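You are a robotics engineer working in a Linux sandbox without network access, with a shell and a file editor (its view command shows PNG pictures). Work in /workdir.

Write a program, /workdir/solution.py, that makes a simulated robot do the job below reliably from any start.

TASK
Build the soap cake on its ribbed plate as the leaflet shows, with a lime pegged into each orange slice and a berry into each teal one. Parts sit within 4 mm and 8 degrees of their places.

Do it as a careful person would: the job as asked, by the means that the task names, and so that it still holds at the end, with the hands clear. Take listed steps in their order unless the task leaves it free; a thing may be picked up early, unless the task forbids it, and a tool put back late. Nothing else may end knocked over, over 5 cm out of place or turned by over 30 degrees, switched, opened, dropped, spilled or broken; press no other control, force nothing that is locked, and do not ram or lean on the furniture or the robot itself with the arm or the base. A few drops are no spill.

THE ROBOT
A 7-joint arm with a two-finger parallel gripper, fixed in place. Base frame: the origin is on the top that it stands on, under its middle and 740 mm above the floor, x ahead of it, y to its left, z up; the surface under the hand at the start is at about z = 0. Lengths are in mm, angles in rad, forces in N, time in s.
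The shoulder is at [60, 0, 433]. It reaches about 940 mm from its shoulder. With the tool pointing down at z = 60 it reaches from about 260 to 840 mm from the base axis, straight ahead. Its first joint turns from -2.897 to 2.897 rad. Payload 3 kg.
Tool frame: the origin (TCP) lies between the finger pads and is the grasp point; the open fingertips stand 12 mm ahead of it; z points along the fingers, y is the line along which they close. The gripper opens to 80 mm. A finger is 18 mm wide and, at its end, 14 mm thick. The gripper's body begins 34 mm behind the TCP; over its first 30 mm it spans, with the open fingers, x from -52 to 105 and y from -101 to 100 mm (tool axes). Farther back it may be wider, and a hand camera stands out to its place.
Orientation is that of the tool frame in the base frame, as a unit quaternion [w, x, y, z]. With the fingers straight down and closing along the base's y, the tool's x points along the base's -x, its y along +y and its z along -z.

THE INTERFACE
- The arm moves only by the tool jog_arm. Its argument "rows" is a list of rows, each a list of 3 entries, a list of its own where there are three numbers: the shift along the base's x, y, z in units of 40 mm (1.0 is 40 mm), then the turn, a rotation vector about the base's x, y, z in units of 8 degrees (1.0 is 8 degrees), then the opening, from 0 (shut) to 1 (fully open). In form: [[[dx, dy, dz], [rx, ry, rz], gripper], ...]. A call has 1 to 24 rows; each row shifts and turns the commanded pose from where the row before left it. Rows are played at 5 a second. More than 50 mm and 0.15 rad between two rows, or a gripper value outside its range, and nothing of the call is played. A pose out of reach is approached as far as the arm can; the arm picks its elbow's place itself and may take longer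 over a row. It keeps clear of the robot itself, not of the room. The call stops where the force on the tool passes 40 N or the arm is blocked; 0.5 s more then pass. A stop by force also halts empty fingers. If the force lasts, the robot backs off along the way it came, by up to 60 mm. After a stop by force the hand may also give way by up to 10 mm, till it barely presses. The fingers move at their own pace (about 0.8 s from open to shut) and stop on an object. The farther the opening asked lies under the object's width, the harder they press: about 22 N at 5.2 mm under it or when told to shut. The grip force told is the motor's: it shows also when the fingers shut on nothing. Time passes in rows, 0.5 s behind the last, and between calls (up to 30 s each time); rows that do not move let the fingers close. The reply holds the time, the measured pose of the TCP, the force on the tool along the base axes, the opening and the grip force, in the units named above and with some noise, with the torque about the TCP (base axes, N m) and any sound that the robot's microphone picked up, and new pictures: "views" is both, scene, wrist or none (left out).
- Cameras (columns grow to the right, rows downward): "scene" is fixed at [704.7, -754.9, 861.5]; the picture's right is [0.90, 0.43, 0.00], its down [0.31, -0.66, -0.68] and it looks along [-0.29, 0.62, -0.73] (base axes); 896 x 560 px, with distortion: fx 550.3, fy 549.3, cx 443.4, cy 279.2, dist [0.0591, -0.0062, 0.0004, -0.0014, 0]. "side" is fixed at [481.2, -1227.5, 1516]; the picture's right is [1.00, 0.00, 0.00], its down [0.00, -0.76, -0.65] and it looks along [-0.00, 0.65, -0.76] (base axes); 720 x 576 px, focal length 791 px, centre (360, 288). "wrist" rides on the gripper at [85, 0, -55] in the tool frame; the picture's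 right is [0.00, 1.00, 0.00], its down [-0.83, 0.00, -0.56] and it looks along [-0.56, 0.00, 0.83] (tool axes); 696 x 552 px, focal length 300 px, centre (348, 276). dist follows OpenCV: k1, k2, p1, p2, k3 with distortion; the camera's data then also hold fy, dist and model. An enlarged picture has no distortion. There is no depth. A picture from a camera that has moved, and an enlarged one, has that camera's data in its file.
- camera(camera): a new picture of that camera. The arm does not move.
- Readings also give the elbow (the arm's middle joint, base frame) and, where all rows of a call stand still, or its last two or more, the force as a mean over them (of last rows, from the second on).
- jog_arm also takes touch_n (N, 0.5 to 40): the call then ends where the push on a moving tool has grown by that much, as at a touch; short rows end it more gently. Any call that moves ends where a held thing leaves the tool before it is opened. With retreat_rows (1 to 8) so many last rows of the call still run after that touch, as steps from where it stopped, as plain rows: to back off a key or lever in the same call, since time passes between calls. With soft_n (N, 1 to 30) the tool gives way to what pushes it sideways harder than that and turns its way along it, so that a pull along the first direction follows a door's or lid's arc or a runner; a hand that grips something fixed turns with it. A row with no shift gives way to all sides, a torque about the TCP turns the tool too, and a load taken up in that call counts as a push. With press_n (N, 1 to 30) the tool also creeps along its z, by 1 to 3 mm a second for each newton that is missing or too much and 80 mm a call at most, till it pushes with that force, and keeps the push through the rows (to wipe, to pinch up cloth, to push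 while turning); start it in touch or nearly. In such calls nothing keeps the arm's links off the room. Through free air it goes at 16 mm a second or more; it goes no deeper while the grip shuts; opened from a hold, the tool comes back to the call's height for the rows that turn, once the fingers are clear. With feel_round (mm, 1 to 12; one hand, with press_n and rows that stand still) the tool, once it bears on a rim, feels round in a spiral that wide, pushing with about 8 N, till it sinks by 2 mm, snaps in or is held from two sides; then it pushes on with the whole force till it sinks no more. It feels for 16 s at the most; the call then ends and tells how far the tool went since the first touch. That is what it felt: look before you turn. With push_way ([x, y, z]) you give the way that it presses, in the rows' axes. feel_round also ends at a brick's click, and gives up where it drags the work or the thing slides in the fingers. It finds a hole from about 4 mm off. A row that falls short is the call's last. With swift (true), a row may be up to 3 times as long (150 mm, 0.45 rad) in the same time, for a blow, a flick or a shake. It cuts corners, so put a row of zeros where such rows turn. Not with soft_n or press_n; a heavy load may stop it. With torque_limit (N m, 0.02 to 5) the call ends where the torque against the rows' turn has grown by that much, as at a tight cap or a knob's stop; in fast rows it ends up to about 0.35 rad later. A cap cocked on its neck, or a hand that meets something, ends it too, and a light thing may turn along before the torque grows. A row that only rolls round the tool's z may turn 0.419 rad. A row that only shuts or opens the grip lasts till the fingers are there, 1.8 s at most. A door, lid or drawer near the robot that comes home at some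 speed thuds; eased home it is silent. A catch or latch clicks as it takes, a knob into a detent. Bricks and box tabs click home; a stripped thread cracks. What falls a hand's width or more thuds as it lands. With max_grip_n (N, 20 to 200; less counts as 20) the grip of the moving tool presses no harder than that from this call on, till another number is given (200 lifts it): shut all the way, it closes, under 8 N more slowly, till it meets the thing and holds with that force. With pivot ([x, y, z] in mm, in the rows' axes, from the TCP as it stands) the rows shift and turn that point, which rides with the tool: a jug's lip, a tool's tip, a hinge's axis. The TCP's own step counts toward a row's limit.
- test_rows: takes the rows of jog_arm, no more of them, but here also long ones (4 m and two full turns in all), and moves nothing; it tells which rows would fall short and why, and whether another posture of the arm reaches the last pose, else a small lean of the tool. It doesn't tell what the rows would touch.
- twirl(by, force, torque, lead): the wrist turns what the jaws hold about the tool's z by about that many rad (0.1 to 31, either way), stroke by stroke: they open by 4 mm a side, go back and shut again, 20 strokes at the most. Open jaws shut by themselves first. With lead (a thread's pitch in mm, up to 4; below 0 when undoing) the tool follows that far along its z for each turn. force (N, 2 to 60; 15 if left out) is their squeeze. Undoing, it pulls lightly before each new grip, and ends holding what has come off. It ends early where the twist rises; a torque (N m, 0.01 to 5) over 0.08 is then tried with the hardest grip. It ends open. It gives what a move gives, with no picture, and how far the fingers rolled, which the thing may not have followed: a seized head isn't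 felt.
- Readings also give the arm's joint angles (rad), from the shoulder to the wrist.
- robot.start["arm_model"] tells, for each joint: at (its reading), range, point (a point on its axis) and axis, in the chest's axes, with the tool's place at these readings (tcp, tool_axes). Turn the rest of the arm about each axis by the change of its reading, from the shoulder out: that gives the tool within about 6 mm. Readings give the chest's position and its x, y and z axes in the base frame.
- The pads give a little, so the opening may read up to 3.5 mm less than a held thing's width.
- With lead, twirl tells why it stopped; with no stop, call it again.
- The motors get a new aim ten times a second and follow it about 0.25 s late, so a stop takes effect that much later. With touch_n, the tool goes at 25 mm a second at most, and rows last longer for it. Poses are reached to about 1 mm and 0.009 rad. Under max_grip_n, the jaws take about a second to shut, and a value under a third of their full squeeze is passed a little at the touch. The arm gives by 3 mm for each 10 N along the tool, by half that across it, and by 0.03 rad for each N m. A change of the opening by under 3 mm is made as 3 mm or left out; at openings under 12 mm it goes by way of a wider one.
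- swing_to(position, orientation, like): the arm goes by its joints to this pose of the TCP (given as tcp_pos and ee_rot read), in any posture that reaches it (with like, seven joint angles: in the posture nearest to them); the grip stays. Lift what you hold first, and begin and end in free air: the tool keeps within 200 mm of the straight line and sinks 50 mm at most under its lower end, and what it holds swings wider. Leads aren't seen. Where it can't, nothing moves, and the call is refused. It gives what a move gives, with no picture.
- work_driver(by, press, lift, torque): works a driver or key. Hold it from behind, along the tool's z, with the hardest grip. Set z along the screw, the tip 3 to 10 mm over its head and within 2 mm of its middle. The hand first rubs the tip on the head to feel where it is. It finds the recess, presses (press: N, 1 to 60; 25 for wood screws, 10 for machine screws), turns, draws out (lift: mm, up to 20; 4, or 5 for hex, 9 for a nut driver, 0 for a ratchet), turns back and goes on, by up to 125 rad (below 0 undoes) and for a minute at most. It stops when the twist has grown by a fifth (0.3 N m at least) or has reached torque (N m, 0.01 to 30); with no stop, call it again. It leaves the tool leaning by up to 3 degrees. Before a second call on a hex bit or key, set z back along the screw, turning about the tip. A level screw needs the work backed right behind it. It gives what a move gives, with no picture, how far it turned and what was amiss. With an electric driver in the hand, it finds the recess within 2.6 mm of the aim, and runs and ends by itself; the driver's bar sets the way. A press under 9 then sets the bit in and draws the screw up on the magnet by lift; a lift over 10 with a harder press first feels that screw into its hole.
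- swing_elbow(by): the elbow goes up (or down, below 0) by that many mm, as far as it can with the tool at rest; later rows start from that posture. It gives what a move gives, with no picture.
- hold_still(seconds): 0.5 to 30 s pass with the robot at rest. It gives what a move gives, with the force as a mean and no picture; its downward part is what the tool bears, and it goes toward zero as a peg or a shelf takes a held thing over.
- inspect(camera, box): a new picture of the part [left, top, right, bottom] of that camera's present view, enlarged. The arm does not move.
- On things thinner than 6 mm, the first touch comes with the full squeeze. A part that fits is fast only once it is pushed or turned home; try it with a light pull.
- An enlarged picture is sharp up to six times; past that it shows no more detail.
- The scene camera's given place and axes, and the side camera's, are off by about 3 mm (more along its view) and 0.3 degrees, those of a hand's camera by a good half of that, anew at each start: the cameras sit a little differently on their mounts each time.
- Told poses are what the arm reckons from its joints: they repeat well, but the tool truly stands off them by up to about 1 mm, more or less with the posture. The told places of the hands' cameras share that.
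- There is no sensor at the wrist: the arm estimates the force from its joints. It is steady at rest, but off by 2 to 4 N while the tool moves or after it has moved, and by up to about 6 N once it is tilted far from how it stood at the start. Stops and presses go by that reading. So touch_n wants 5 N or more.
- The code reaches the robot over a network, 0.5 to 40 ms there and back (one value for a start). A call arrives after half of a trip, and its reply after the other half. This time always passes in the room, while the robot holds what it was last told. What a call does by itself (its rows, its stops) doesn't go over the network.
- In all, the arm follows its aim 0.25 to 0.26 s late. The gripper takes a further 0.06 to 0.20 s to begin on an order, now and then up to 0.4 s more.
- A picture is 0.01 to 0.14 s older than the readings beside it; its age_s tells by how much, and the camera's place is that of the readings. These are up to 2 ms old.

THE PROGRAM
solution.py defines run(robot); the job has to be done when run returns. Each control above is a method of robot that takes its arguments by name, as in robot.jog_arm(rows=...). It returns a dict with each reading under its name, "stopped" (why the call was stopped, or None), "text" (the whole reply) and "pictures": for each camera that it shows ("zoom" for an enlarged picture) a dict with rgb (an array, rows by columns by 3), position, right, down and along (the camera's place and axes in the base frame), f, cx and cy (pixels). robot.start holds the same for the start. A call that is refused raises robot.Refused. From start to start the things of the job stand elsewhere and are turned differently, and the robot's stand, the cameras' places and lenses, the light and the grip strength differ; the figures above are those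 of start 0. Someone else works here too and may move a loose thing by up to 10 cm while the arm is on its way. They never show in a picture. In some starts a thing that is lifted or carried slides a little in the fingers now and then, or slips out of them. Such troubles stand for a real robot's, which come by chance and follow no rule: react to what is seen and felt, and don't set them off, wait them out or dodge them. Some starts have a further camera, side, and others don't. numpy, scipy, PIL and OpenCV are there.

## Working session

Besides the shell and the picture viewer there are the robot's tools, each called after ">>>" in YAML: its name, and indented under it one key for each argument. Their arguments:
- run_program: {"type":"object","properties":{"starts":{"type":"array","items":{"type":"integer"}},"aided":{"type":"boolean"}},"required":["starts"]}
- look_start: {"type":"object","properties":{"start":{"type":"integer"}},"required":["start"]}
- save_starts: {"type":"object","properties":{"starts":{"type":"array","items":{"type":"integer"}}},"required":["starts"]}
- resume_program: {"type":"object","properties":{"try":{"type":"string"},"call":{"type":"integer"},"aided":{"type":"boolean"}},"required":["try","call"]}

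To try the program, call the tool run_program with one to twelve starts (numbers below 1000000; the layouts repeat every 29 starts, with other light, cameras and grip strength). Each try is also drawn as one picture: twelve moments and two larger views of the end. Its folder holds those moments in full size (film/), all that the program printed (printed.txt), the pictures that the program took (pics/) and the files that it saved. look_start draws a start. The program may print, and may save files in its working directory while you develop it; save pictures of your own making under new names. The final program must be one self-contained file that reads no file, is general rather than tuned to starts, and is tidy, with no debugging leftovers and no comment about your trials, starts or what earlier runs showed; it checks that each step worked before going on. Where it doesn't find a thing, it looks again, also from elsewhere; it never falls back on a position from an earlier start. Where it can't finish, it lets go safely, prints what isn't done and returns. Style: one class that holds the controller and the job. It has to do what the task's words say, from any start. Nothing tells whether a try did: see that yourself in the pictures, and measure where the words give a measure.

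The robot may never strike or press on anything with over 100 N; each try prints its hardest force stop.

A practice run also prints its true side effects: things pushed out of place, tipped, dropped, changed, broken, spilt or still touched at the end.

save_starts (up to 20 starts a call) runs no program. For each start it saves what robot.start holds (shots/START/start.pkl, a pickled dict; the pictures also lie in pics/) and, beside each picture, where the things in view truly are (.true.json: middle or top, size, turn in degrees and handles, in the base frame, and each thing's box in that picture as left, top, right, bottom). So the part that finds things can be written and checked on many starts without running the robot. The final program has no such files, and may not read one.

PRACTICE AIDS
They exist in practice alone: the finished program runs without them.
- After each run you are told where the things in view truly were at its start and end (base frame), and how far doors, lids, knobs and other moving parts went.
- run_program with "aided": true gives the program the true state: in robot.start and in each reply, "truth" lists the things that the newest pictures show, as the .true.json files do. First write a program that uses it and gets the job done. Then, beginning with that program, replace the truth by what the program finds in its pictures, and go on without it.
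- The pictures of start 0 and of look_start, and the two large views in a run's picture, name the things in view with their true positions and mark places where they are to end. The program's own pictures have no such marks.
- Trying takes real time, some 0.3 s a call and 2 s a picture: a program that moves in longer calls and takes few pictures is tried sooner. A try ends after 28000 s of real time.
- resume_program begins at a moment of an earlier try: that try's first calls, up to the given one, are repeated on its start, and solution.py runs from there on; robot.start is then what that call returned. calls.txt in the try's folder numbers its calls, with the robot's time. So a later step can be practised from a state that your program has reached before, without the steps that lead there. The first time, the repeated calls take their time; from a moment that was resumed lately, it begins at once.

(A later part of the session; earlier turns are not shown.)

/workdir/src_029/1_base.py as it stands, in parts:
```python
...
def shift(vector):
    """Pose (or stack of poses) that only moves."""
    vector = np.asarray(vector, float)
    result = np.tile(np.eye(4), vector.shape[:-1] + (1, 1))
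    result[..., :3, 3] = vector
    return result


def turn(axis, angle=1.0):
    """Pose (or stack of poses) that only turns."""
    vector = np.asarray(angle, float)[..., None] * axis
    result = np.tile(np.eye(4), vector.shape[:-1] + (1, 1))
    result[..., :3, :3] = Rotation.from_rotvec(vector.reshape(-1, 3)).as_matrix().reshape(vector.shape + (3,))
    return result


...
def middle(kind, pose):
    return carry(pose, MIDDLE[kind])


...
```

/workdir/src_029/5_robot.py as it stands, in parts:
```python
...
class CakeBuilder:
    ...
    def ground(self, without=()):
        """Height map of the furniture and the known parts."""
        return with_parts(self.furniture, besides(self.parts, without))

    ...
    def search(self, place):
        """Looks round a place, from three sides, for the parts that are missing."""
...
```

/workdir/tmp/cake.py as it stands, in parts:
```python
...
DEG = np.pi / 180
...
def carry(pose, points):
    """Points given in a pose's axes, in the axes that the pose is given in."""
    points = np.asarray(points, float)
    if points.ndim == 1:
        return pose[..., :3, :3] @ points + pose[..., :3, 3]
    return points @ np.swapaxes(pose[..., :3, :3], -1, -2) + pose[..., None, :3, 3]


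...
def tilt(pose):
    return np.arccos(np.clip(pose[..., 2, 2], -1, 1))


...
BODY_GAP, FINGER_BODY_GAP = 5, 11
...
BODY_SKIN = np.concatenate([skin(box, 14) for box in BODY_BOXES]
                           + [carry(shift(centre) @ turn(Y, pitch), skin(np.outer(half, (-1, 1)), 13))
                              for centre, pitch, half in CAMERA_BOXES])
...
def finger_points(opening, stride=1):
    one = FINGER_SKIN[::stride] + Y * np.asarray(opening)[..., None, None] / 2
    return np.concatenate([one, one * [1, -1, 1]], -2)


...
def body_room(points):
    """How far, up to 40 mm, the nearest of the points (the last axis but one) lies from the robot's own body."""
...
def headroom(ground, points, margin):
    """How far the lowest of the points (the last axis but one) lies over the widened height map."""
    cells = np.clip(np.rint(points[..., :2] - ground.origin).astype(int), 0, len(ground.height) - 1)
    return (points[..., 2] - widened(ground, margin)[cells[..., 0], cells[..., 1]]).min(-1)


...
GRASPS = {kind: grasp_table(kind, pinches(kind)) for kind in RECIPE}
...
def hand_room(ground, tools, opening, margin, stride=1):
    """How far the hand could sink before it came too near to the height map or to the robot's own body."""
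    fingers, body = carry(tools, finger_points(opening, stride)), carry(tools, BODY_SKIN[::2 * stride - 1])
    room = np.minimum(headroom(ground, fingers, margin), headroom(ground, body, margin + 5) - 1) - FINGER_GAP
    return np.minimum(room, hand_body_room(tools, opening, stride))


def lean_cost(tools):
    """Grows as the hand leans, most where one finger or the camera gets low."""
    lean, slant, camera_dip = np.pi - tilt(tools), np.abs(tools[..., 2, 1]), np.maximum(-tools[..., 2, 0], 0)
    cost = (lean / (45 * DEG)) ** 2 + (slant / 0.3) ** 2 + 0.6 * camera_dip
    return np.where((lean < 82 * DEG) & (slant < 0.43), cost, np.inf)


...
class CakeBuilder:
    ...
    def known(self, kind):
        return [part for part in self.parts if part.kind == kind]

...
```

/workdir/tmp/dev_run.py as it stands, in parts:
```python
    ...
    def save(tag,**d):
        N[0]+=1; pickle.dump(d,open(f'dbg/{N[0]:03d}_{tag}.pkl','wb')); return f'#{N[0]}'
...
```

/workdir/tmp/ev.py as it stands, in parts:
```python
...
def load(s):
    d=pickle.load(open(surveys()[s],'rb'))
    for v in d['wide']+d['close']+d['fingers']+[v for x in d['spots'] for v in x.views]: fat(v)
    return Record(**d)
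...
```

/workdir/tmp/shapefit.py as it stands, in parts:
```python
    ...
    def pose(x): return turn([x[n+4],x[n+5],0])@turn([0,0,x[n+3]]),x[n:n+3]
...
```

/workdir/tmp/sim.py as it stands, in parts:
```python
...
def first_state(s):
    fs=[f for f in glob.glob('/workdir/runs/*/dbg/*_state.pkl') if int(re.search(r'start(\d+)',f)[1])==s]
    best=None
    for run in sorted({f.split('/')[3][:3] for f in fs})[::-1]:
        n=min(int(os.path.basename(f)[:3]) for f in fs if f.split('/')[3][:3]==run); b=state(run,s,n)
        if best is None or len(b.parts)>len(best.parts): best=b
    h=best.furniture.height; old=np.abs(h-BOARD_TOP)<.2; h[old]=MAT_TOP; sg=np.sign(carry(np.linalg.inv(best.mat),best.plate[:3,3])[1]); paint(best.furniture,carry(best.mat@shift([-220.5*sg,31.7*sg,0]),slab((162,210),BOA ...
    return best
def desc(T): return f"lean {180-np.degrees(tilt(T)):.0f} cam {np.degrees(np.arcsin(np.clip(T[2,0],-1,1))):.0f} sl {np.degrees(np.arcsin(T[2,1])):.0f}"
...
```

```bash
cd /workdir; sed -n 1,60p src/4_grasp.py; grep -n "^[A-Z_, ]* = " src/3_plan.py src/5_robot.py | cut -c1-180
```

```text
# ---------------------------------------------------------------- planning grasps

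def farthest(points, axis):
    """The spot of a shape that lies farthest out along an axis."""
    extent = points @ axis
    return points[extent > extent.max() - 0.3].mean(0)


def pinch(centre, axis, width, cost):
    """A way to pinch a part: the two spots that the pads touch, the line along which they close, and a cost."""
    axis = unit(np.array(axis))
    return centre + np.outer((-0.5, 0.5), width * axis), axis, cost


def lime_pinches():
    """By the faces, from tip to tip, or from the peg's end to the rind; a lime that lies flat is not quite level."""
    body, _, peg = SHAPES["lime"]
    faces = ((0, 29.5, 0), (9, 28, 1.5), (-9, 28, 1.5), (0, 32.5, 3), (8, 31, 4), (-8, 31, 4),
             (15, 26, 6), (-15, 26, 6), (17, 24.5, 9), (-17, 24.5, 9))
    lines = [pinch((0, y, z), X, 12.9 - abs(y) / 18, cost) for y, z, cost in faces]
    for skew, z in lattice(np.array([12, -12, 20, -20]) * DEG, (29.5, 32)):
        lines.append(pinch((0, 0, z), carry(turn(Z, skew), X), 12.9 + 18 * abs(np.sin(skew)), 12 * abs(skew) + z - 28))
    for skew, z in ((0, 15), (0, 17.5), (6 * DEG, 17), (-6 * DEG, 17)):
        lines.append((np.array([(0, -22.7, z), (0, 22.7, z)]), carry(turn(Z, skew), Y), z - 9))
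    for axis in unit(lattice((0, 0.07, -0.07), [1], (0, 0.2, -0.2, 0.4, -0.4))):
        lines.append((np.array([farthest(body, -axis), farthest(body, axis)]), axis, 1 + 6 * abs(axis[1] * axis[2])))
    for axis in unit(lattice((0, 0.1, -0.1), (0, 0.27, -0.27, 0.58, -0.58, 1, -1), [1])):
        lines.append((np.array([farthest(peg, -axis), farthest(body, axis)]), axis, 1 + 3 * axis[1] ** 2))
    return lines


def slice_pinches():
    """Top to bottom, across the wide end, from the narrow end or a flank to the far side, or corner to corner."""
    lines = [pinch((4, 0, 20), Z, 39.6, 0.3)]
    for z, extra in ((24.5, 0), (31, 0.2), (34.5, 0.5), (12, 0.6)):
        lines += [pinch((0, 0, z), X, 52.7, extra), pinch((20.7, 0, z), Y, 59, 1 + extra)]
        lines += [pinch((10.3, 4.3 * side, z), (0.382, 0.924 * side, 0), 54.5, 0.6 + extra) for side in (1, -1)]
    for side, z, angle in lattice((1, -1), (28, 36.5), (37, 40, 43.5)):
        corners = np.array([(-26.4, -10.05 * side, z), (20.7, 29.5 * side, z)])
        lines.append((corners, carry(turn(Z, side * angle * DEG), X), 6))
    return lines


def pinches(kind):
    if kind == "lime":
        return lime_pinches()
    if kind in SLICES:
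        return slice_pinches()
    heights, width = {"core": ((51.7, 29), 54.3), "berry": ((22.5,), 19.8), "cream": ((19,), 32)}[kind]
    lines = [pinch((0, 0, z), axis, width, 0) for z in heights for axis in ring(1, 0, 20)[:10]]
    if kind == "berry":
        lines += [pinch((0, 0, 22.5), axis, 21, 2.5) for rise in (0.35, 0.7) for axis in ring(1, rise, 16)]
        lines.append(pinch((0, 0, 16.5), Z, 33, 1.5))
    return lines


def grasp_table(kind, lines):
    """Grasps along lines, from every side and with various spots of the pads: the part's poses in the tool frame,
    the widths and the costs."""
    rim = lattice(np.linspace(-1, 1, 5), [0], [1]) * ((6.4, 0, 9.4) if kind == "lime" else (5, 0, 9))
src/3_plan.py:67:GRIP_FORCE = 25
src/3_plan.py:68:LEAFLET_HALF, LEAFLET_TOP = 210, 275
src/3_plan.py:69:TRAVEL_FLOOR, TRAVEL_GAP, TRAVEL_MARGIN = 75.0, 14.0, 12
src/3_plan.py:70:FINGER_GAP, HOVER, TABLE_DROP, PEG_DROP = 1.0, 48.0, 3.0, 9.0
src/3_plan.py:72:TABLE_GIVE, PEG_GIVE = 21 * DEG, 15 * DEG
src/3_plan.py:74:CAKE_SHADOW = 170
src/3_plan.py:76:SLANTS, LAST_STRETCH = ((0, 0), (0, 0.25), (0, 0.6), (0, 1.2), (0.85, 0.85)), 6
src/3_plan.py:77:TOUCH_FORCE, EMPTY_WIDTH = 8, 4
src/3_plan.py:78:MOST_IDLE_STEPS = 30
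src/3_plan.py:80:NUDGES = ([(0, 0), (0.8, 1), (0.8, -1), (-1, 0), (2, 0), (-0.6, 1.8), (-0.6, -1.8), (1.6, 2.3), (1.6, -2.3), (0.5, 0)],
```

```bash
cd /workdir; ls runs/029_start147/pics | grep -E "^(68[0-9]|69[0-9]|70[0-9]|71[0-9])_"; python tmp/q22.py 2 2>&1 | cut -c1-200 | head -8; ls runs/029_start147/film
```

```text
684_zoom.json
684_zoom.png
687_zoom.json
687_zoom.png
688_zoom.json
688_zoom.png
697_zoom.json
697_zoom.png
703_zoom.json
703_zoom.png
714_zoom.json
714_zoom.png
[1.39 2.19 5.31 1.28 2.28] 45 8.5 [167.06 -81.82  30.24] lean 42 cam 42 sl -0 True (np.float64(0.9754876163277942), array([ 80.16, -34.93, 102.87]))
[1.18 1.74 4.21 0.18 1.18] 45 10.0 [170.05 -84.38  29.14] lean 42 cam 42 sl -0 True (np.float64(0.9510002603923042), array([ 76.07, -43.12, 102.87]))
[1.65 0.03 1.24 0.27 1.27] 46 2.5 [169.94 -84.32  26.22] lean 40 cam 40 sl -0 True (np.float64(1.976382205158592), array([ 76.07, -43.12, 102.87]))
[ 1.03 -0.    2.14  1.16  2.16] 45 7.5 [169.94 -84.32  27.12] lean 40 cam 40 sl -0 True None
[ 1.32 -0.06  0.54  1.14  2.14] 45 3.1 [161.56 -82.02  32.78] lean 49 cam 46 sl 11 True None
[-0.25 -0.14  3.81 -0.22  0.78] 46 1.4 [165.29 -81.25  28.74] lean 42 cam 42 sl -0 True None
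lift 102.871297930703
Traceback (most recent call last):
00_0s.png
01_48s.png
02_93s.png
03_148s.png
04_234s.png
05_362s.png
06_556s.png
07_725s.png
08_893s.png
09_1044s.png
10_1287s.png
11_1539s.png
```

```bash
cd /workdir; python - <<'E'
from PIL import Image
ims=[Image.open(f'runs/029_start147/pics/{n}_zoom.png').convert('RGB') for n in (697,703,714)]+[Image.open('runs/029_start147/film/08_893s.png').convert('RGB')]
print([i.size for i in ims])
W=Image.new('RGB',(1400,1100))
for k,i in enumerate(ims):
    i.thumbnail((700,550)); W.paste(i,((k%2)*700,(k//2)*550))
W.save('tmp/m0.png')
E
```

```text
[(696, 552), (696, 552), (696, 552), (640, 400)]
```

View /workdir/tmp/m0.png

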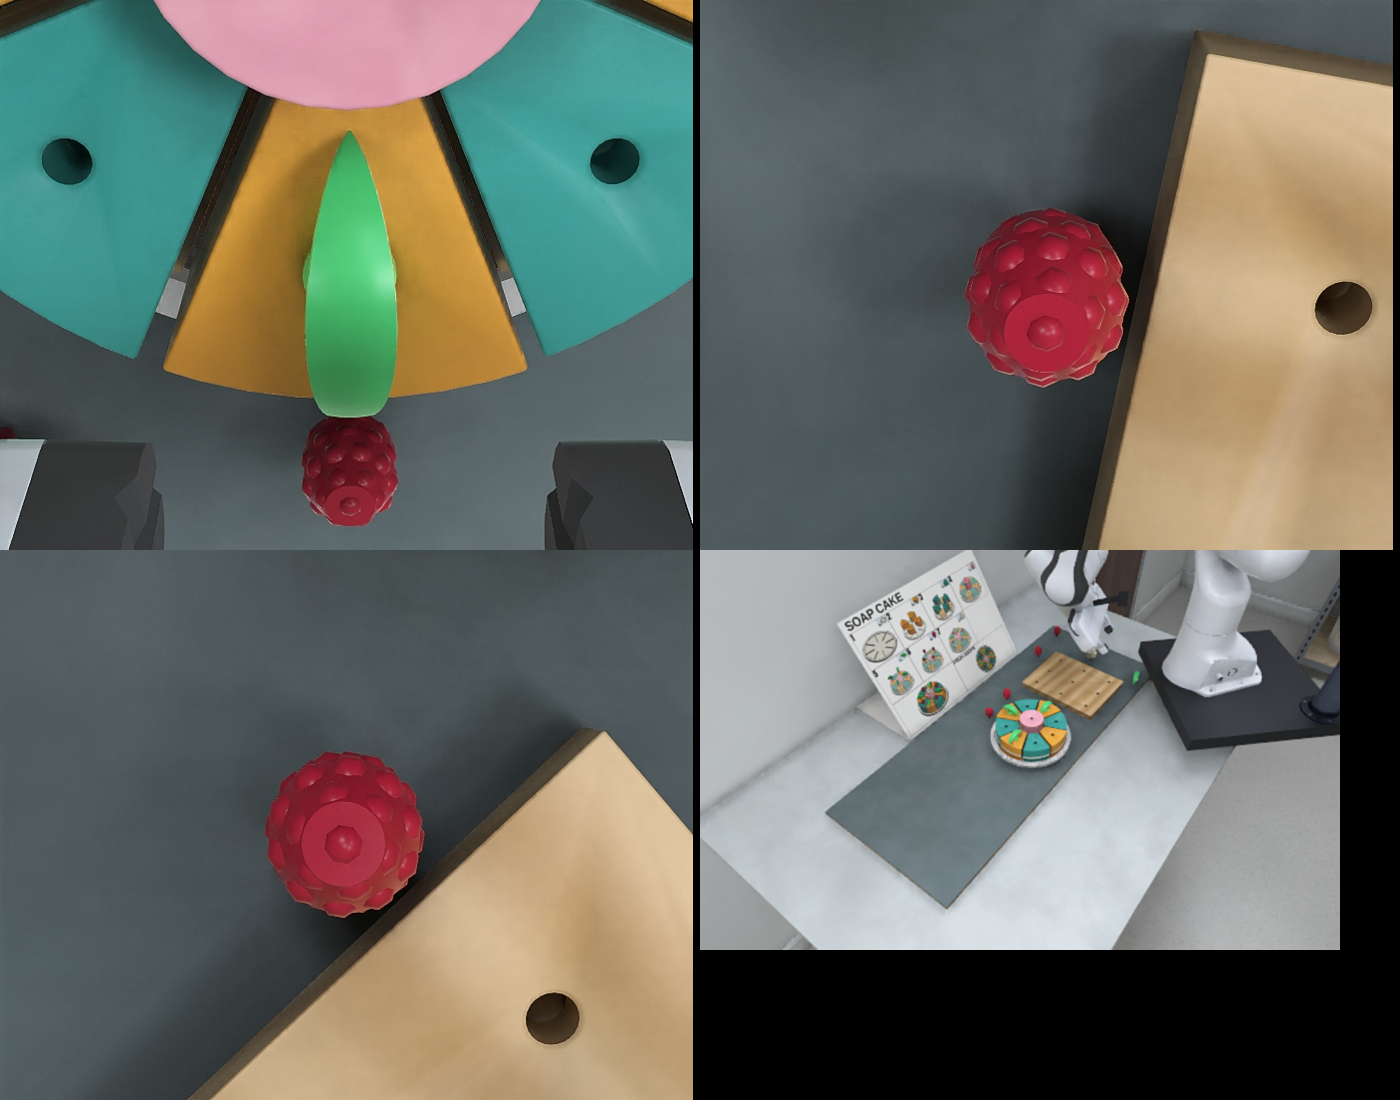

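```bash
cd /workdir; python - <<'E'
import json,glob,os
fs=sorted(glob.glob('runs/029_start147/pics/*.json'),key=lambda f:int(os.path.basename(f).split('_')[0]))
print(json.load(open(fs[150])))
for f in fs:
    n=int(os.path.basename(f).split('_')[0])
    if 720<n<800:
        j=json.load(open(f)); print(os.path.basename(f),j.get('t'),[round(v) for v in j['position']])
E
python tmp/lg.py 029 166 168 172 -m 14 | cut -c1-200
```

```text
{'position': [769.1, 294.3, 276.3], 'right': [0.3822, -0.9241, -0.0039], 'down': [-0.7992, -0.3327, 0.5007], 'along': [-0.4639, -0.1882, -0.8657], 'f': 1706.9, 'cx': 342.3, 'cy': 295.9, 'age_s': 0.03}
725_zoom.json None [189, -101, 195]
728_zoom.json None [280, -264, 196]
739_zoom.json None [219, -202, 286]
742_zoom.json None [218, -414, 285]
745_zoom.json None [432, -415, 285]
751_zoom.json None [222, -104, 232]
765_wrist.json None [160, -346, 323]
769_wrist.json None [408, -181, 322]
773_wrist.json None [350, 111, 322]
787_zoom.json None [330, -107, 224]
791_wrist.json None [433, -203, 401]
794_wrist.json None [209, -248, 402]
798_wrist.json None [254, -25, 401]
== 029_start166
   76 REFUSED swing_to it found no way there; nothing moved [0.7, -0.04, -0.5, 2.48, -0.6, 0.7, -0.8] [1.4, -0.53, -1.34, 2.96, -1.18, 0.63, -1.18]
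   91 REFUSED swing_to it found no way there; nothing moved [-0.74, 0.64, 1.51, 2.8, -1.23, 0.88, -3.23] [-1.29, 1.03, 1.57, 2.85, -1.2, 1.36, -2.84]
       (x1 more)
 157 PICK berry [405.1 -4.1 26.7] t180 h168 cost 0.5 w20/30 [405. -4. 24.] lean 0 cam -0 sl -0 -> [ 441. -194. 42.] t180 l0 2s #19 call 162
   219 rec berry [ 440.6 -194.7 26.8] t180 h-133 sup 0.83 n3 #23
 219 PICK orange [841.3 333.9 24.6] t20 h172 cost 6.1 w54/80 [825. 340. 33.] lean 40 cam 37 sl 14 -> [506. 126. 25.] t0 l53 0s #24 call 199
   247 fit check_load orange #27 d [-2.8 -0.2 -0. ] r [ 0.3 -0.8 0.7] sup 0.96
 368 PICK teal [667.2 245.6 29.2] t0 h135 cost 1.8 w53/61 [667. 246. 46.] lean 0 cam 0 sl -0 -> [466. 142. 25.] t0 l0 2s #48 call 316
   384 stopped jog_arm stopped in row 4: the held thing left the tool; the commanded pose is now the measured one [-1.3, 0.8, -0.9]
   390 SEARCH [667. 246. 90.] {'teal': 1}
   423 rec teal [667.1 245.9 29.2] t0 h136 sup 0.98 n3 #50
   423 ### Setback: a teal part slipped out of the fingers.
 423 PICK teal [667.1 245.9 29.2] t0 h136 cost 1.8 w53/61 [667. 246. 46.] lean 0 cam 0 sl -0 -> [466. 142. 25.] t0 l0 2s #51 call 354
   438 stopped jog_arm stopped in row 7: the held thing left the tool; the commanded pose is now the measured one [-0.2, 1.2, -1.0]
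... 34 more; last:    1338 ### The cake is complete.
== 029_start168
   120 rec lime [254.8 -54. 47.8] t11 h46 sup 0.24 n3 #13
   120 survey 17 plate [501.2 121.1] corr [-0. -0.1 -1. ] gains [1. 1. 1.1]
   120 SEARCH [541. 81. 0.] {'lime': 1}
   163 rec lime [236.5 -77.1 25.1] t0 h53 sup 1.07 n3 #19
 163 PICK lime [439.5 26.7 16.9] t95 h143 cost 2.8 w32/42 [440. 24. 26.] lean 2 cam 1 sl 1 -> [563. 301. 18.] t95 l2 6s #20 call 158
   214 rec lime [576.4 290.9 17. ] t93 h90 sup 1.04 n3 #24
 316 PICK core [855.9 316.6 38. ] t0 h0 cost 3.6 w54/80 [852. 315. 66.] lean 38 cam 38 sl 0 -> [ 361. -274. 9.] t0 l38 2s #40 call 273
   375 rec core [ 361.2 -274.1 37.7] t0 h4 sup 1.01 n3 #44
 375 PICK orange [813.4 396.2 28.8] t0 h12 cost 6.6 w54/80 [819. 390. 48.] lean 37 cam 37 sl 0 -> [541. 161. 25.] t0 l38 1s #45 call 312
   397 fit check_load orange #47 d [-1.4 -0.2 -1. ] r [ 0.9 -6.9 -0.1] sup 0.51
   408 fit check_load orange #48 d [-1.6 -0.1 4.7] r [-0.6 10.7 0.2] sup 0.57
   408 ### Setback: a orange part slid in the fingers.
   425 fit check_load orange #49 d [2.6 0.5 1.2] r [-0.1 2.3 -0.1] sup 0.64
 654 PICK lime [576.4 290.9 17. ] t93 h90 cost 1.2 w32/58 [576. 291. 24.] lean 3 cam 1 sl -2 -> [ 372. -263. 18.] t94 l2 7s #97 call 519
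... 29 more; last:    1228 ### The cake is complete.
== 029_start172
 301 PICK teal [812. 348.5 26.3] t15 h70 cost 11.5 w61/80 [802. 352. 52.] lean 36 cam 36 sl 7 -> [465. 30. 25.] t0 l49 2s #43 call 267
   326 fit check_load teal #45 d [ 0.6 -0.6 1.5] r [ 3.4 -1.8 -3.1] sup 0.91
 341 PICK teal [712.5 413.2 29.2] t0 h-136 cost 3.0 w53/79 [712. 414. 44.] lean 11 cam 11 sl 0 -> [465. 142. 25.] t0 l11 1s #48 call 297
   353 descend to 0.0 short 17.0 err [0.2 0.1] 0.4deg F [ 0.6 -0.2 1.5] STOP
   356 SEARCH [713. 413. 9.] {'teal': 1}
   379 rec teal [664.8 352.7 28.9] t0 h-135 sup 0.97 n3 #50
   379 ### Setback: the fingers missed a teal part.
 562 PICK lime [182.1 -29.3 14.7] t123 h-43 cost 11.0 w31/57 [190. -25. 27.] lean 23 cam -18 sl 14 -> [616. 232. 32.] t125 l29 23s #88 call 458
   589 REFUSED swing_to it found no way there; nothing moved [0.71, 0.67, -0.95, 2.76, -1.9, -0.45, -0.99] [0.83, 0.73, -0.95, 2.83, -2.06, -0.45, -0.93]
   636 rec lime [619.9 235.1 16.1] t93 h172 sup 1.03 n3 #92
 636 PICK lime [619.9 235.1 16.1] t93 h172 cost 6.7 w46/72 [622. 238. 23.] lean 8 cam -8 sl -0 -> [506. 128. 52.] t5 l80 1s #93 call 502
   665 stopped swing_to the held thing left the tool; the commanded pose is now the measured one [0.5, 1.5, 0.0]
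   673 SEARCH [514. 134. 190.] {'lime': 1}
   708 rec lime [440. 132.8 72.4] t92 h-178 sup 0.87 n3 #96
... 64 more; last:    1407 ### The cake is complete.
```

```bash
cd /workdir; python - <<'E'
from PIL import Image
ims=[Image.open(f'runs/029_start147/pics/{n}.png').convert('RGB') for n in ('751_zoom','773_wrist')]
W=Image.new('RGB',(1400,552))
for k,i in enumerate(ims):
    W.paste(i,((k%2)*700,(k//2)*550))
W.save('tmp/m0.png')
E
ls runs/029_start147/dbg | tail -20; cat tmp/st.py | head -40
```

```text
137_hand.pkl
138_hand.pkl
139_rec.pkl
140_state.pkl
141_reach_for.pkl
142_rec.pkl
143_state.pkl
144_rec.pkl
145_state.pkl
146_rec.pkl
147_state.pkl
148_rec.pkl
149_state.pkl
150_rec.pkl
151_state.pkl
152_rec.pkl
153_state.pkl
154_rec.pkl
155_state.pkl
156_rec.pkl
"""load a saved state into an offline CakeBuilder"""
import sys,pickle,glob,numpy as np,cv2
sys.path.insert(0,'/workdir/tmp')
import cake
from cake import *
np.set_printoptions(precision=2,suppress=True,linewidth=200)
def state(run,s,n):
    d=pickle.load(open(glob.glob(f'/workdir/runs/{run}_start{s}/dbg/{n:03d}_*.pkl')[0],'rb'))
    b=CakeBuilder.__new__(CakeBuilder); j=d.pop('joints'); b.__dict__.update(d)
    b.furniture.height=(cv2.imdecode(b.furniture.height,-1)/10).astype(np.float32)
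    T=arm_frames(j)[2]; x,y,z,w=Rotation.from_matrix(T[:3,:3]).as_quat()
    b.reading={'joint angles':j,'tcp_pos':T[:3,3],'ee_rot':[w,x,y,z],'width':80.0}; b.load=None
    return b
def item(run,s,n):
    d=pickle.load(open(glob.glob(f'/workdir/runs/{run}_start{s}/dbg/{n:03d}_*.pkl')[0],'rb'))
    for v in d['views']: v.image=cv2.imdecode(v.image,1)
    return Record(**d)
def draw(v,kind,poses,cols=((255,0,255),(0,255,0),(0,200,255)),w=520):
    im=v.image.copy()
    for p in outline(v,kind)[0].astype(int): im[p[1],p[0]]=(255,255,255)
    for T,c in zip(poses,cols):
        for piece in SHAPES[kind]:
            px=project(v,carry(T,piece))[0]; cv2.polylines(im,[(cv2.convexHull(px.astype(np.float32))*16).astype(np.int32)],True,c,1,cv2.LINE_AA,4)
    return cv2.resize(im,(w,int(w*im.shape[0]/im.shape[1])),interpolation=cv2.INTER_AREA)
def sheet(ims,cols,name='/workdir/tmp/m0.png'):
    h=max(i.shape[0] for i in ims); w=max(i.shape[1] for i in ims); rows=(len(ims)+cols-1)//cols; S=np.zeros((rows*h,cols*w,3),np.uint8)
    for k,i in enumerate(ims): S[k//cols*h:k//cols*h+i.shape[0],k%cols*w:k%cols*w+i.shape[1]]=i
    cv2.imwrite(name,S[...,::-1])
def show(items,cols=3,w=460):
    ims=[]
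    for run,s,n in items:
        d=item(run,s,n)
        for v in d.views:
            if hasattr(d,'kind'): im=draw(v,d.kind,[d.before,d.after],w=w)
            else:
                im=v.image.copy(); cv2.polylines(im,[project(v,d.place+ring(3.7,0,24))[0].astype(np.int32)],True,(255,0,255)); im=cv2.resize(im,(w,int(w*im.shape[0]/im.shape[1])))
            cv2.putText(im,f'{s}#{n}',(5,18),0,0.6,(255,255,0),2); ims.append(im)
    sheet(ims,cols)
if __name__=='__main__':
    run=sys.argv[1]; show([(run,*map(int,a.split('#'))) for a in sys.argv[2:]])
```

View /workdir/tmp/m0.png

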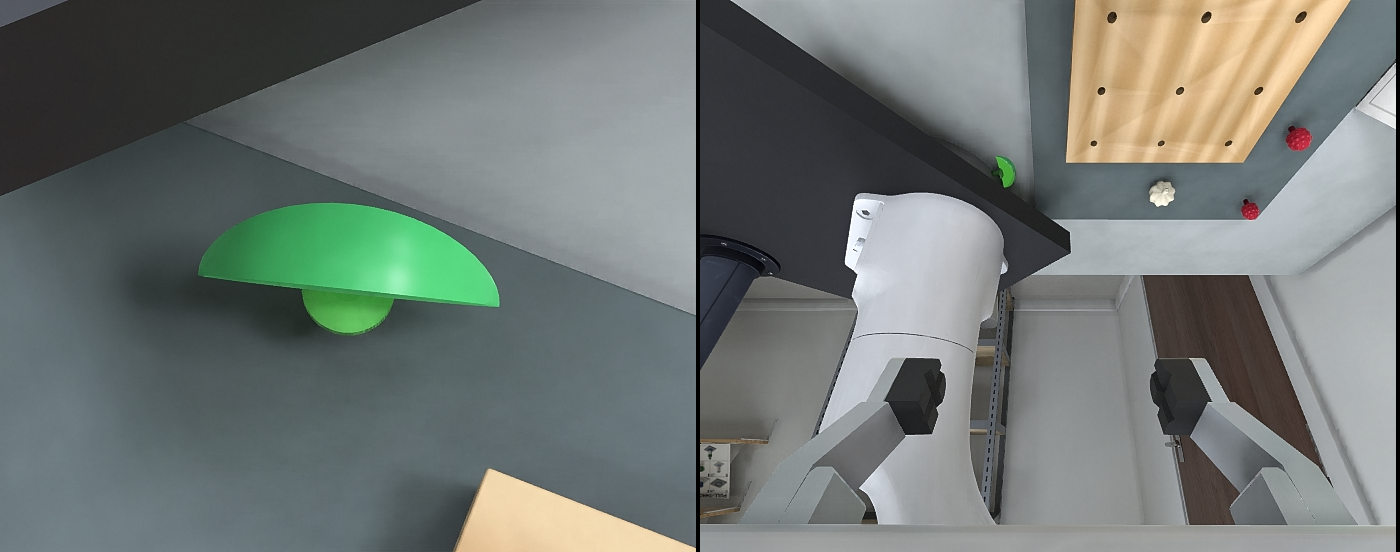

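```bash
cd /workdir; python - <<'E'
import glob,re,numpy as np
rows=[]
for f in sorted(glob.glob('runs/0*/log.txt')):
    L=open(f).read().splitlines()
    for i,l in enumerate(L):
        m=re.search(r'PICK lime \[(.*?)\] t(\d+) h(-?\d+) cost ([\d.]+) w(\d+)/(\d+) \[(.*?)\] lean (\d+) cam (-?\d+) sl (-?\d+)',l)
        if not m or int(m[5])<43: continue
        c=np.array(m[1].split(),float); t=np.array(m[7].split(),float)
        if int(m[2])>20 or c[2]>45: continue
        tip=c-[0,0,3.6]; d=tip-t; lean=np.radians(int(m[8])); r=np.hypot(*d[:2])
        out=[]
        for k in L[i+1:i+14]:
            if 'PICK' in k: break
            if re.search('closed|Setback|STOP|stopped',k): out.append(k.strip()[:60])
        print(f[5:-8],c,'h',m[3],'cost',m[4],'lean',m[8],'sl',m[10],'dz %.1f r %.1f depth %.1f'%(d[2],r,r*np.sin(lean)-d[2]*np.cos(lean)),out[:3])
E
```

```text
013_start12 [178.5 -38.1  25.3] h 163 cost 5.0 lean 45 sl 0 dz -13.3 r 2.7 depth 11.3 ['644 ### Setback: the arm cannot go straight down here.']
013_start12 [179.2 -37.9  25.3] h 162 cost 7.0 lean 45 sl 0 dz -13.3 r 3.0 depth 11.5 ['647 ### Setback: the arm cannot go straight down here.']
013_start12 [179.3 -37.9  25.3] h 162 cost 9.0 lean 45 sl 0 dz -13.3 r 2.9 depth 11.5 ['650 ### Setback: the arm cannot go straight down here.']
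013_start12 [179.3 -37.9  25.3] h 162 cost 11.0 lean 45 sl 0 dz -13.3 r 2.9 depth 11.5 ['653 ### Setback: the arm cannot go straight down here.']
013_start12 [179.3 -37.9  25.3] h 162 cost 13.0 lean 45 sl 0 dz -13.3 r 2.9 depth 11.5 ['656 ### Setback: the arm cannot go straight down here.']
013_start12 [179.2 -37.8  25.3] h 162 cost 15.0 lean 45 sl 0 dz -13.3 r 3.0 depth 11.6 ['659 ### Setback: the arm cannot go straight down here.']
013_start12 [179.2 -37.8  25.3] h 162 cost 17.0 lean 45 sl 0 dz -13.3 r 3.0 depth 11.6 ['662 ### Setback: the arm cannot go straight down here.']
013_start12 [179.2 -37.8  25.2] h 162 cost 19.0 lean 45 sl 0 dz -13.4 r 3.0 depth 11.6 ['665 ### Setback: the arm cannot go straight down here.']
013_start12 [179.2 -37.8  25.2] h 162 cost 21.0 lean 45 sl 0 dz -13.4 r 3.0 depth 11.6 ['668 ### Setback: the arm cannot go straight down here.']
013_start12 [179.2 -37.8  25.2] h 162 cost 23.0 lean 45 sl 0 dz -13.4 r 3.0 depth 11.6 ['672 ### Setback: the arm cannot go straight down here.']
013_start12 [179.2 -37.8  25.2] h 162 cost 25.0 lean 45 sl 0 dz -13.4 r 3.0 depth 11.6 ['674 ### Setback: the arm cannot go straight down here.']
013_start12 [179.2 -37.8  25.2] h 162 cost 27.0 lean 45 sl 0 dz -13.4 r 3.0 depth 11.6 ['678 ### Setback: the arm cannot go straight down here.']
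013_start12 [179.2 -37.8  25.2] h 162 cost 29.0 lean 45 sl 0 dz -13.4 r 3.0 depth 11.6 ['681 ### Setback: the arm cannot go straight down here.']
013_start12 [179.2 -37.8  25.2] h 162 cost 31.0 lean 45 sl 0 dz -13.4 r 3.0 depth 11.6 ['684 ### Setback: the arm cannot go straight down here.']
013_start12 [179.2 -37.8  25.2] h 162 cost 33.0 lean 45 sl 0 dz -13.4 r 3.0 depth 11.6 ['687 ### Setback: the arm cannot go straight down here.']
013_start12 [179.2 -37.8  25.2] h 162 cost 35.0 lean 45 sl 0 dz -13.4 r 3.0 depth 11.6 ['690 ### Setback: the arm cannot go straight down here.']
013_start12 [179.1 -37.8  25.2] h 162 cost 37.0 lean 45 sl 0 dz -13.4 r 3.1 depth 11.7 ['693 ### Setback: the arm cannot go straight down here.']
013_start12 [179.2 -37.8  25.2] h 162 cost 39.0 lean 45 sl 0 dz -13.4 r 3.0 depth 11.6 ['696 ### Setback: the arm cannot go straight down here.']
013_start12 [179.2 -37.8  25.2] h 162 cost 41.0 lean 45 sl 0 dz -13.4 r 3.0 depth 11.6 ['699 ### Setback: the arm cannot go straight down here.']
013_start12 [179.2 -37.8  25.2] h 162 cost 43.0 lean 45 sl 0 dz -13.4 r 3.0 depth 11.6 ['702 ### Setback: the arm cannot go straight down here.']
013_start12 [179.2 -37.8  25.1] h 162 cost 45.0 lean 45 sl 0 dz -13.5 r 3.0 depth 11.7 ['705 ### Setback: the arm cannot go straight down here.']
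013_start12 [179.2 -37.8  25.1] h 162 cost 47.0 lean 45 sl 0 dz -13.5 r 3.0 depth 11.7 ['708 ### Setback: the arm cannot go straight down here.']
013_start12 [179.2 -37.8  25.1] h 162 cost 49.0 lean 45 sl 0 dz -13.5 r 3.0 depth 11.7 ['711 ### Setback: the arm cannot go straight down here.']
013_start12 [179.2 -37.8  25.1] h 162 cost 51.0 lean 45 sl 0 dz -13.5 r 3.0 depth 11.7 ['714 ### Setback: the arm cannot go straight down here.']
015_start12 [178.7 -37.7  24.9] h 162 cost 4.8 lean 45 sl -0 dz -13.7 r 2.6 depth 11.6 ['600 ### Setback: the arm cannot go straight down here.']
015_start12 [179.1 -37.5  24.9] h 162 cost 8.8 lean 45 sl 0 dz -13.7 r 2.9 depth 11.8 ['639 ### Setback: the fingers missed a lime part.']
015_start27 [ 477.6 -137.7   25. ] h -53 cost 1.6 lean 0 sl 0 dz -9.6 r 0.5 depth 9.6 ['732   closed 45.9 20.1']
017_start16 [194.7 -40.1  25.4] h 160 cost 4.5 lean 43 sl 0 dz -10.2 r 5.6 depth 11.3 ['634   stopped jog_arm stopped in row 1: the held thing left ', '635   closed 29.9 0.1', '648 ### Setback: the fingers missed a lime part.']
017_start18 [ 156.8 -124.9   25.6] h -50 cost 4.1 lean 35 sl -0 dz -8.0 r 3.8 depth 8.7 ['651   closed 46.0 25.4']
022_start18 [ 156.9 -124.9   25.6] h 130 cost 4.9 lean 35 sl -0 dz -9.0 r 2.4 depth 8.7 ['725   closed 46.0 25.7']
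022_start27 [ 477.7 -137.9   24.9] h -53 cost 1.9 lean 0 sl -0 dz -9.7 r 0.3 depth 9.7 ['592   closed 45.9 19.5']
023_start1 [172.9 -65.2  25.5] h 3 cost 6.5 lean 41 sl 11 dz -11.1 r 2.1 depth 9.8 ['589   closed 44.3 21.4']
023_start16 [194.  -39.9  24.6] h -19 cost 5.0 lean 23 sl -0 dz -11.0 r 1.3 depth 10.7 ['899 ### Setback: no clear way for the arm.']
023_start16 [194.  -39.9  24.6] h -19 cost 8.8 lean 23 sl -0 dz -10.0 r 1.0 depth 9.6 ['905 ### Setback: no clear way for the arm.']
023_start16 [194.  -39.9  24.6] h -19 cost 11.7 lean 23 sl -0 dz -9.0 r 3.2 depth 9.5 ['911 ### Setback: no clear way for the arm.']
023_start16 [194.  -39.9  24.6] h -19 cost 13.3 lean 23 sl 11 dz -9.0 r 3.5 depth 9.7 ['922 ### Setback: no clear way for the arm.']
023_start27 [ 477.6 -138.    24.9] h 127 cost 1.9 lean 0 sl -0 dz -9.7 r 0.4 depth 9.7 ['734   closed 45.9 19.4']
023_start28 [541.6 -15.8  25.3] h 110 cost 2.1 lean 0 sl -0 dz -9.3 r 0.4 depth 9.3 ['568   closed 46.0 22.7']
023_start28 [194.9  85.9  15.8] h 167 cost 4.6 lean 33 sl -0 dz -10.8 r 0.1 depth 9.1 ['709   closed 45.8 22.5']
023_start8 [ 192.1 -125.9   24.8] h 134 cost 5.8 lean 15 sl 0 dz -8.8 r 2.2 depth 9.1 ['589   closed 46.1 20.3']
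024_start1 [172.9 -66.2  25.9] h -178 cost 6.5 lean 41 sl 11 dz -11.7 r 2.1 depth 10.2 ['271   closed 44.3 21.4']
024_start12 [178.8 -37.9  25. ] h 162 cost 12.7 lean 25 sl 0 dz -10.6 r 9.7 depth 13.7 ['241   closed 44.9 22.7', '247   stopped swing_to the held thing left the tool; the com', '282 ### Setback: a lime part slipped out of the fingers.']
024_start16 [194.4 -40.4  25. ] h 161 cost 4.5 lean 23 sl -0 dz -6.6 r 3.4 depth 7.4 ['133   closed 45.8 23.2']
024_start30 [172.7 -66.7  25. ] h -178 cost 7.2 lean 41 sl 11 dz -11.6 r 2.6 depth 10.5 ['216   closed 44.2 22.0']
024_start41 [179.  -37.6  24.8] h 162 cost 12.8 lean 25 sl 0 dz -10.8 r 9.6 depth 13.9 ['260   closed 45.1 22.1', '263   stopped swing_to the force on the tool passed its limi', '299 ### Setback: a lime part slipped out of the fingers.']
024_start45 [194.4 -40.2  24.8] h 160 cost 4.5 lean 23 sl -0 dz -6.8 r 3.6 depth 7.7 ['119   closed 46.0 23.9']
024_start70 [179.1 -37.5  25.2] h -18 cost 12.7 lean 25 sl 0 dz -10.4 r 9.2 depth 13.3 ['249   closed 44.9 21.7', '252   stopped swing_to the held thing left the tool; the com', '293 ### Setback: a lime part slipped out of the fingers.']
025_start103 [193.2 -39.4  25.5] h 161 cost 4.9 lean 23 sl -0 dz -11.1 r 1.3 depth 10.7 ['662   closed 45.8 24.8', '691   stopped jog_arm stopped in row 5: the force on the too', '693   descend [427. 125.  78.] lean 15 cam -15 sl 2 to 3.9 s']
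025_start88 [173.  -66.5  26.1] h -178 cost 6.5 lean 41 sl 11 dz -11.5 r 2.7 depth 10.4 ['678   closed 44.3 26.2', '686   stopped swing_to the held thing left the tool; the com', '730 ### Setback: a lime part slipped out of the fingers.']
025_start99 [178.7 -37.3  24.6] h 163 cost 13.6 lean 25 sl 0 dz -11.0 r 9.7 depth 14.1 ['842   closed 43.9 26.8', '842   stopped jog_arm stopped in row 3: the held thing left ', '892 ### Setback: a lime part slipped out of the fingers.']
026_start134 [ 156.4 -124.8   25.5] h -50 cost 5.1 lean 35 sl -0 dz -9.1 r 2.7 depth 9.0 ['771   closed 46.0 22.2']
029_start146 [172.6 -66.6  25.6] h 2 cost 5.2 lean 42 sl -0 dz -11.0 r 4.4 depth 11.1 ['641   closed 46.0 23.4']
029_start147 [160.3 -78.2  25.5] h -29 cost 13.0 lean 43 sl -0 dz -9.1 r 7.3 depth 11.6 ['905   closed 0.0 13.9', '943 ### Setback: the fingers missed a lime part.', '977 ### Setback: not found yet: lime.']
029_start157 [179.3 -36.6  24.6] h -18 cost 5.6 lean 45 sl -0 dz -13.0 r 1.7 depth 10.4 ['778   closed 46.1 21.9']
029_start161 [193.7 -39.8  25.5] h 161 cost 4.9 lean 23 sl -0 dz -11.1 r 0.4 depth 10.4 ['651   closed 45.9 20.6', '667 ### Setback: the arm falls short of its way.']
029_start172 [ 476.4 -137.9   25. ] h -52 cost 2.1 lean 0 sl 0 dz -10.6 r 0.4 depth 10.6 ['897   closed 45.9 25.1']
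029_start173 [194.   86.8  16.2] h -13 cost 4.4 lean 23 sl -0 dz -10.4 r 1.0 depth 10.0 ['794 ### Setback: the arm cannot go straight down here.']
029_start173 [195.2  86.4  16.2] h -13 cost 6.8 lean 15 sl -0 dz -11.4 r 0.6 depth 11.2 ['822   closed 46.0 21.0']
```

```bash
cd /workdir; cat tmp/sim.py | head -50; cat > tmp/q30.py <<'E'
import sys; sys.path.insert(0,'/workdir/tmp')
from sim import *
import cake
def room(b,lime,lines=None):
    maps=b.maps([lime])
    holds,widths,costs=GRASPS['lime']; T=lime.pose@np.linalg.inv(holds); k=np.isfinite(lean_cost(T))&(costs<5.9); T,widths,costs,holds=T[k],widths[k],costs[k],holds[k]
    k=hand_room(maps.low,T,widths+6,1,7)>-8; T,widths,costs,holds=T[k],widths[k],costs[k],holds[k]
    R=[]
    for i in range(0,len(T),1000):
        t,o=T[i:i+1000],widths[i:i+1000]+6
        f,bd=carry(t,finger_points(o)),carry(t,BODY_SKIN)
        R.append(np.c_[body_room(f)-FINGER_BODY_GAP,body_room(bd)-BODY_GAP,headroom(maps.low,f,1)-1,headroom(maps.low,bd,6)-2])
    if not R: return None
    R=np.concatenate(R); k=R.min(1).argmax()
    return R[k],round(widths[k]),round(costs[k],1),T[k,:3,3],desc(T[k])
if __name__=='__main__':
  for s in map(int,sys.argv[1:]):
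    b=first_state(s); lime=min(b.known('lime'),key=lambda p:p.pose[0,3]); b.parts=[lime]
    print(s,lime.pose[:3,3],round(tilt(lime.pose)/DEG),round(np.degrees(np.arctan2(lime.pose[1,0],lime.pose[0,0]))),room(b,lime))
E
python tmp/q30.py 1 2 8 12 16 18 24 27 28
```

```text
"""offline plan simulation from the first saved state of a layout (tmp/states/N.pkl -> path)"""
from st import *
import os,time,re
def first_state(s):
    fs=[f for f in glob.glob('/workdir/runs/*/dbg/*_state.pkl') if int(re.search(r'start(\d+)',f)[1])==s]
    best=None
    for run in sorted({f.split('/')[3][:3] for f in fs})[::-1]:
        n=min(int(os.path.basename(f)[:3]) for f in fs if f.split('/')[3][:3]==run); b=state(run,s,n)
        if best is None or len(b.parts)>len(best.parts): best=b
    h=best.furniture.height; old=np.abs(h-BOARD_TOP)<.2; h[old]=MAT_TOP; sg=np.sign(carry(np.linalg.inv(best.mat),best.plate[:3,3])[1]); paint(best.furniture,carry(best.mat@shift([-220.5*sg,31.7*sg,0]),slab((162,210),BOARD_TOP)))
    return best
def desc(T): return f"lean {180-np.degrees(tilt(T)):.0f} cam {np.degrees(np.arcsin(np.clip(T[2,0],-1,1))):.0f} sl {np.degrees(np.arcsin(T[2,1])):.0f}"
def simulate(s,b,thr=5):
    T0=time.time(); n=0; idle=0; b.study=lambda spots:None; b.failed=[]; rng=np.random.default_rng(s)
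    while b.empty_slots() and idle<7:
        n+=1; t0=time.time(); k=b.empty_slots()[0].kind; due=[p for p in b.loose_parts() if p.kind==k]
        if not due:
            sl=b.empty_slots()[0]; print('   missing',sl.kind); b.parts.append(Record(kind=sl.kind,pose=sl.pose)); continue
        try: part,pick=b.next_pick()
        except RuntimeError as e:
            print('   FAIL',e,[(middle(k,p.pose).round(),int(np.degrees(tilt(p.pose)))) for p in due],f'{time.time()-t0:.0f}s'); continue
        b.forget(part); d=pick.delivery; new=Record(kind=part.kind,pose=d.goal)
        oncake=length((d.goal-b.plate)[:2,3])<70
        if tilt(d.goal)>.01:
            r=min(RESTS[part.kind],key=lambda r:abs(tilt(r)-tilt(d.goal))); up=d.goal[2,:3]; cands=(r@turn(Z,steps(72 if part.kind in ROUND else 2)))[:,2,:3]; want=cands[(cands@up).argmax()]
            ax=np.cross(want,up); new.pose=d.goal@turn(unit(ax),np.arcsin(length(ax)))
            if not oncake: new.pose[2,3]+=MAT_TOP-carry(new.pose,CORNERS[part.kind])[:,2].min()
        cake=any(sits_in(new,sl) for sl in b.slots); idle=0 if cake else idle+1
        if not oncake: new.pose=turned_in_place(part.kind,new.pose,Z*rng.normal()*.1)
        if pick.cost>thr or not cake or time.time()-t0>10:
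            print(f"   {part.kind} {middle(part.kind,part.pose).round()} t{np.degrees(tilt(part.pose)):.0f} c{pick.cost:.1f} w{pick.width:.0f}/{pick.opening:.0f} [{desc(pick.tool)}] -> {'cake' if oncake else d.goal[:2,3].round()} t{np.degrees(tilt(d.goal)):.0f} [{desc(d.tool)}] up {d.raised:.1f} {time.time()-t0:.0f}s".replace('. ',' ').replace('.]',']').replace(' sl 0','').replace(' sl -0',''))
        b.parts.append(new); b.reading['joint angles']=d.hover
    print(s,'moves',n,'left',len(b.empty_slots()),round(time.time()-T0),'s',flush=True)
if __name__=='__main__':
    for s in map(int,sys.argv[1:]): simulate(s,first_state(s))
1 [172.9  -66.18   9.73] 0 -178 (array([20.65,  3.3 ,  8.01,  3.98]), 46, np.float64(1.9), array([176.89, -66.03,  32.93]), 'lean 42 cam 42 sl -0')
2 [160.42 -78.92   9.03] 0 -30 (array([1.65, 0.03, 1.24, 0.27]), 46, np.float64(2.5), array([169.94, -84.32,  26.22]), 'lean 40 cam 40 sl -0')
8 [187.04  11.09  -0.93] 0 140 (array([21.93,  2.51, 16.68,  4.22]), 19, np.float64(5.8), array([191.31,  13.53,  32.01]), 'lean 55 cam 55 sl -0')
12 [178.8  -37.91   8.84] 0 162 (array([16.05,  3.5 ,  4.08,  5.07]), 46, np.float64(2.5), array([188.12, -40.85,  28.76]), 'lean 25 cam -25 sl 0')
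16 [194.44 -40.41   8.79] 0 161 (array([17.88,  9.17,  7.79,  9.11]), 45, np.float64(2.8), array([192.85, -38.15,  30.8 ]), 'lean 25 cam -22 sl 11')
18 [ 156.85 -124.93    9.39] 0 130 (array([13.95, 15.32,  9.84, 12.54]), 46, np.float64(2.5), array([ 158.83, -127.3 ,   34.45]), 'lean 50 cam 50 sl -0')
24 [166.    -5.77   9.25] 0 -165 (array([ 8.6 , -5.12, -1.12, -4.38]), 46, np.float64(1.5), array([172.05,  -4.56,  28.73]), 'lean 30 cam -30 sl -0')
27 [189.63 -40.71  22.87] 123 -43 (array([18.14,  3.46,  3.51,  7.17]), 31, np.float64(3.4), array([188.39, -24.09,  26.54]), 'lean 25 cam -20 sl 14')
28 [194.91  85.87  -0.33] 0 167 (array([27.19,  9.66,  9.27, 13.97]), 46, np.float64(2.5), array([193.6 ,  86.17,  25.07]), 'lean 28 cam 28 sl -0')
```

```bash
cd /workdir; cat > tmp/q31.py <<'E'
from q30 import *
b=first_state(24); lime=min(b.known('lime'),key=lambda p:p.pose[0,3])
g=b.ground(); o=g.origin.astype(int)
print('   y:',*['%3d'%y for y in range(-130,131,10)])
for x in range(140,400,10): print('%4d:'%x,*['%3d'%g.height[x-o[0],y-o[1]] for y in range(-130,131,10)])
b.parts=[lime]; P=lime.pose.copy()
for d in (0,4,8,12):
    lime.pose=shift([d,0,0])@P; print('shift',d,room(b,lime))
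for a in (30,40,50,60):
    lime.pose=P@shift([-2,0,0])@turn(Y,-a*DEG)@shift([2,0,0]); maps=b.maps([lime])
    print('tilt',a,middle('lime',lime.pose),headroom(maps.low,carry(lime.pose,CORNERS['lime'][:63]),0),room(b,lime))
E
cd tmp; python q31.py
```

```text
   y: -130 -120 -110 -100 -90 -80 -70 -60 -50 -40 -30 -20 -10   0  10  20  30  40  50  60  70  80  90 100 110 120 130
 140:   0   0   0   0   0   0   0   0   0   0   0   0   0   0   0   0   0   0   0   0   0   0   0   0   0   0   0
 150:   0   0   0   0   0   0   0   0   0   0   0   0   0   0   0   0   0   0   0   0   0   0   0   0   0   0   0
 160:   0   0   0   0   0   0   0   0   0   0   0   0   0  40  35   0   0   0   0   0   0   0   0   0   0   0   0
 170:   9   9   9  38  33   9   9   9   9   9   9  36  40  40   9   9   9   9   9   9   9   9   9   9   9   9   9
 180:   9   9   9  42  39   9   9   9   9   9   9   9   9   9   9   9   9   9   9   9   9   9   9   9   9   9   9
 190:   9   9  25  25  25  25  25  25  25  25  25  25  25  25  25  25  25  25  25   9   9   9   9   9   9   9   9
 200:   9   9  25  25  25  25  25  25  25  25  25  25  25  25  25  25  25  25  25   9   9   9   9   9   9   9  29
 210:   9   9  25  25  25  25  25  25  25  25  25  25  25  25  25  25  25  25  25   9   9   9   9   9   9  29  29
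 220:   9   9  25  25  25  25  25  25  25  25  25  25  25  25  25  25  25  25  25   9   9   9   9   9  29  29  29
 230:   9   9  25  25  25  25  25  25  25  25  25  25  25  25  25  25  25  25  25   9   9   9   9   9  29  29  29
 240:   9   9  25  25  25  25  25  25  25  25  25  25  25  25  25  25  25  25  25   9   9   9   9   9  29  29  29
 250:  36   9  25  25  25  25  25  25  25  25  25  25  25  25  25  25  25  25  25   9   9   9   9  29  29  29  29
 260:   9   9  25  25  25  25  25  25  25  25  25  25  25  25  25  25  25  25  25   9   9   9   9  29  29  29  29
 270:   9   9  25  25  25  25  25  25  25  25  25  25  25  25  25  25  25  25  25   9   9   9   9  29  29  29  29
 280:   9   9  25  25  25  25  25  25  25  25  25  25  25  25  25  25  25  25  25   9   9   9   9  29  29  29  29
 290:   9   9  25  25  25  25  25  25  25  25  25  25  25  25  25  25  25  25  25   9   9   9   9  29  29  29  29
 300:   9   9  25  25  25  25  25  25  25  25  25  25  25  25  25  25  25  25  25   9   9   9   9   9  29  29  29
 310:   9   9  25  25  25  25  25  25  25  25  25  25  25  25  25  25  25  25  25   9   9   9   9   9  29  29  29
 320:   9   9  25  25  25  25  25  25  25  25  25  25  25  25  25  25  25  25  25   9   9   9   9   9   9  29  29
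 330:   9   9  25  25  25  25  25  25  25  25  25  25  25  25  25  25  25  25  25   9   9   9   9   9   9   9  29
 340:   9   9  25  25  25  25  25  25  25  25  25  25  25  25  25  25  25  25  25   9   9   9   9   9   9   9   9
 350:   9   9  25  25  25  25  25  25  25  25  25  25  25  25  25  25  25  25  25   9   9   9   9   9   9   9   9
 360:   9   9  25  25  25  25  25  25  25  25  25  25  25  25  25  25  25  25  25   9   9   9   9   9   9   9   9
 370:   9   9  25  25  25  25  25  25  25  25  25  25  25  25  25  25  25  25  25   9  28   9   9   9   9   9   9
 380:   9   9  25  25  25  25  25  25  25  25  25  25  25  25  25  25  25  25  25   9  38   9   9   9   9   9   9
 390:   9   9  25  25  25  25  25  25  25  25  25  25  25  25  25  25  25  25  25  40  40   9   9   9   9   9   9
shift 0 (array([ 8.6 , -5.12, -1.12, -4.38]), 46, np.float64(1.5), array([172.05,  -4.56,  28.73]), 'lean 30 cam -30 sl -0')
shift 4 (array([ 9.63, -4.68, -3.55, -3.13]), 46, np.float64(1.4), array([173.92,  -4.99,  29.98]), 'lean 30 cam -30 sl -0')
shift 8 (array([12.27, -1.56, -0.85, -3.61]), 46, np.float64(2.5), array([176.98,  -4.96,  34.3 ]), 'lean 50 cam 50 sl 0')
shift 12 (array([17.74, -1.44, -2.25, -3.57]), 45, np.float64(2.7), array([179.24,  -3.59,  31.96]), 'lean 32 cam -29 sl 11')
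tilt 30 [174.06  -3.56  24.25] 12.107300375136592 (array([10.39, -4.22, -1.87, -3.07]), 46, np.float64(1.5), array([174.65,  -3.22,  30.38]), 'lean 30 cam -30 sl 2')
tilt 40 [176.48  -2.9   22.92] 1.4928636885368292 (array([10.12, -4.52, -1.51, -3.03]), 46, np.float64(1.9), array([174.59,  -2.96,  30.53]), 'lean 30 cam -30 sl 3')
tilt 50 [178.64  -2.31  21.17] -2.5871183542612997 (array([10.8 , -5.  , -6.2 ,  0.08]), 46, np.float64(1.9), array([176.05,  -2.46,  29.05]), 'lean 28 cam -27 sl 3')
tilt 60 [180.48  -1.8   19.06] -6.274053495251135 (array([ 9.47, -8.23, -8.21, -8.08]), 31, np.float64(3.4), array([174.26,   2.83,  25.51]), 'lean 33 cam -27 sl -17')
```

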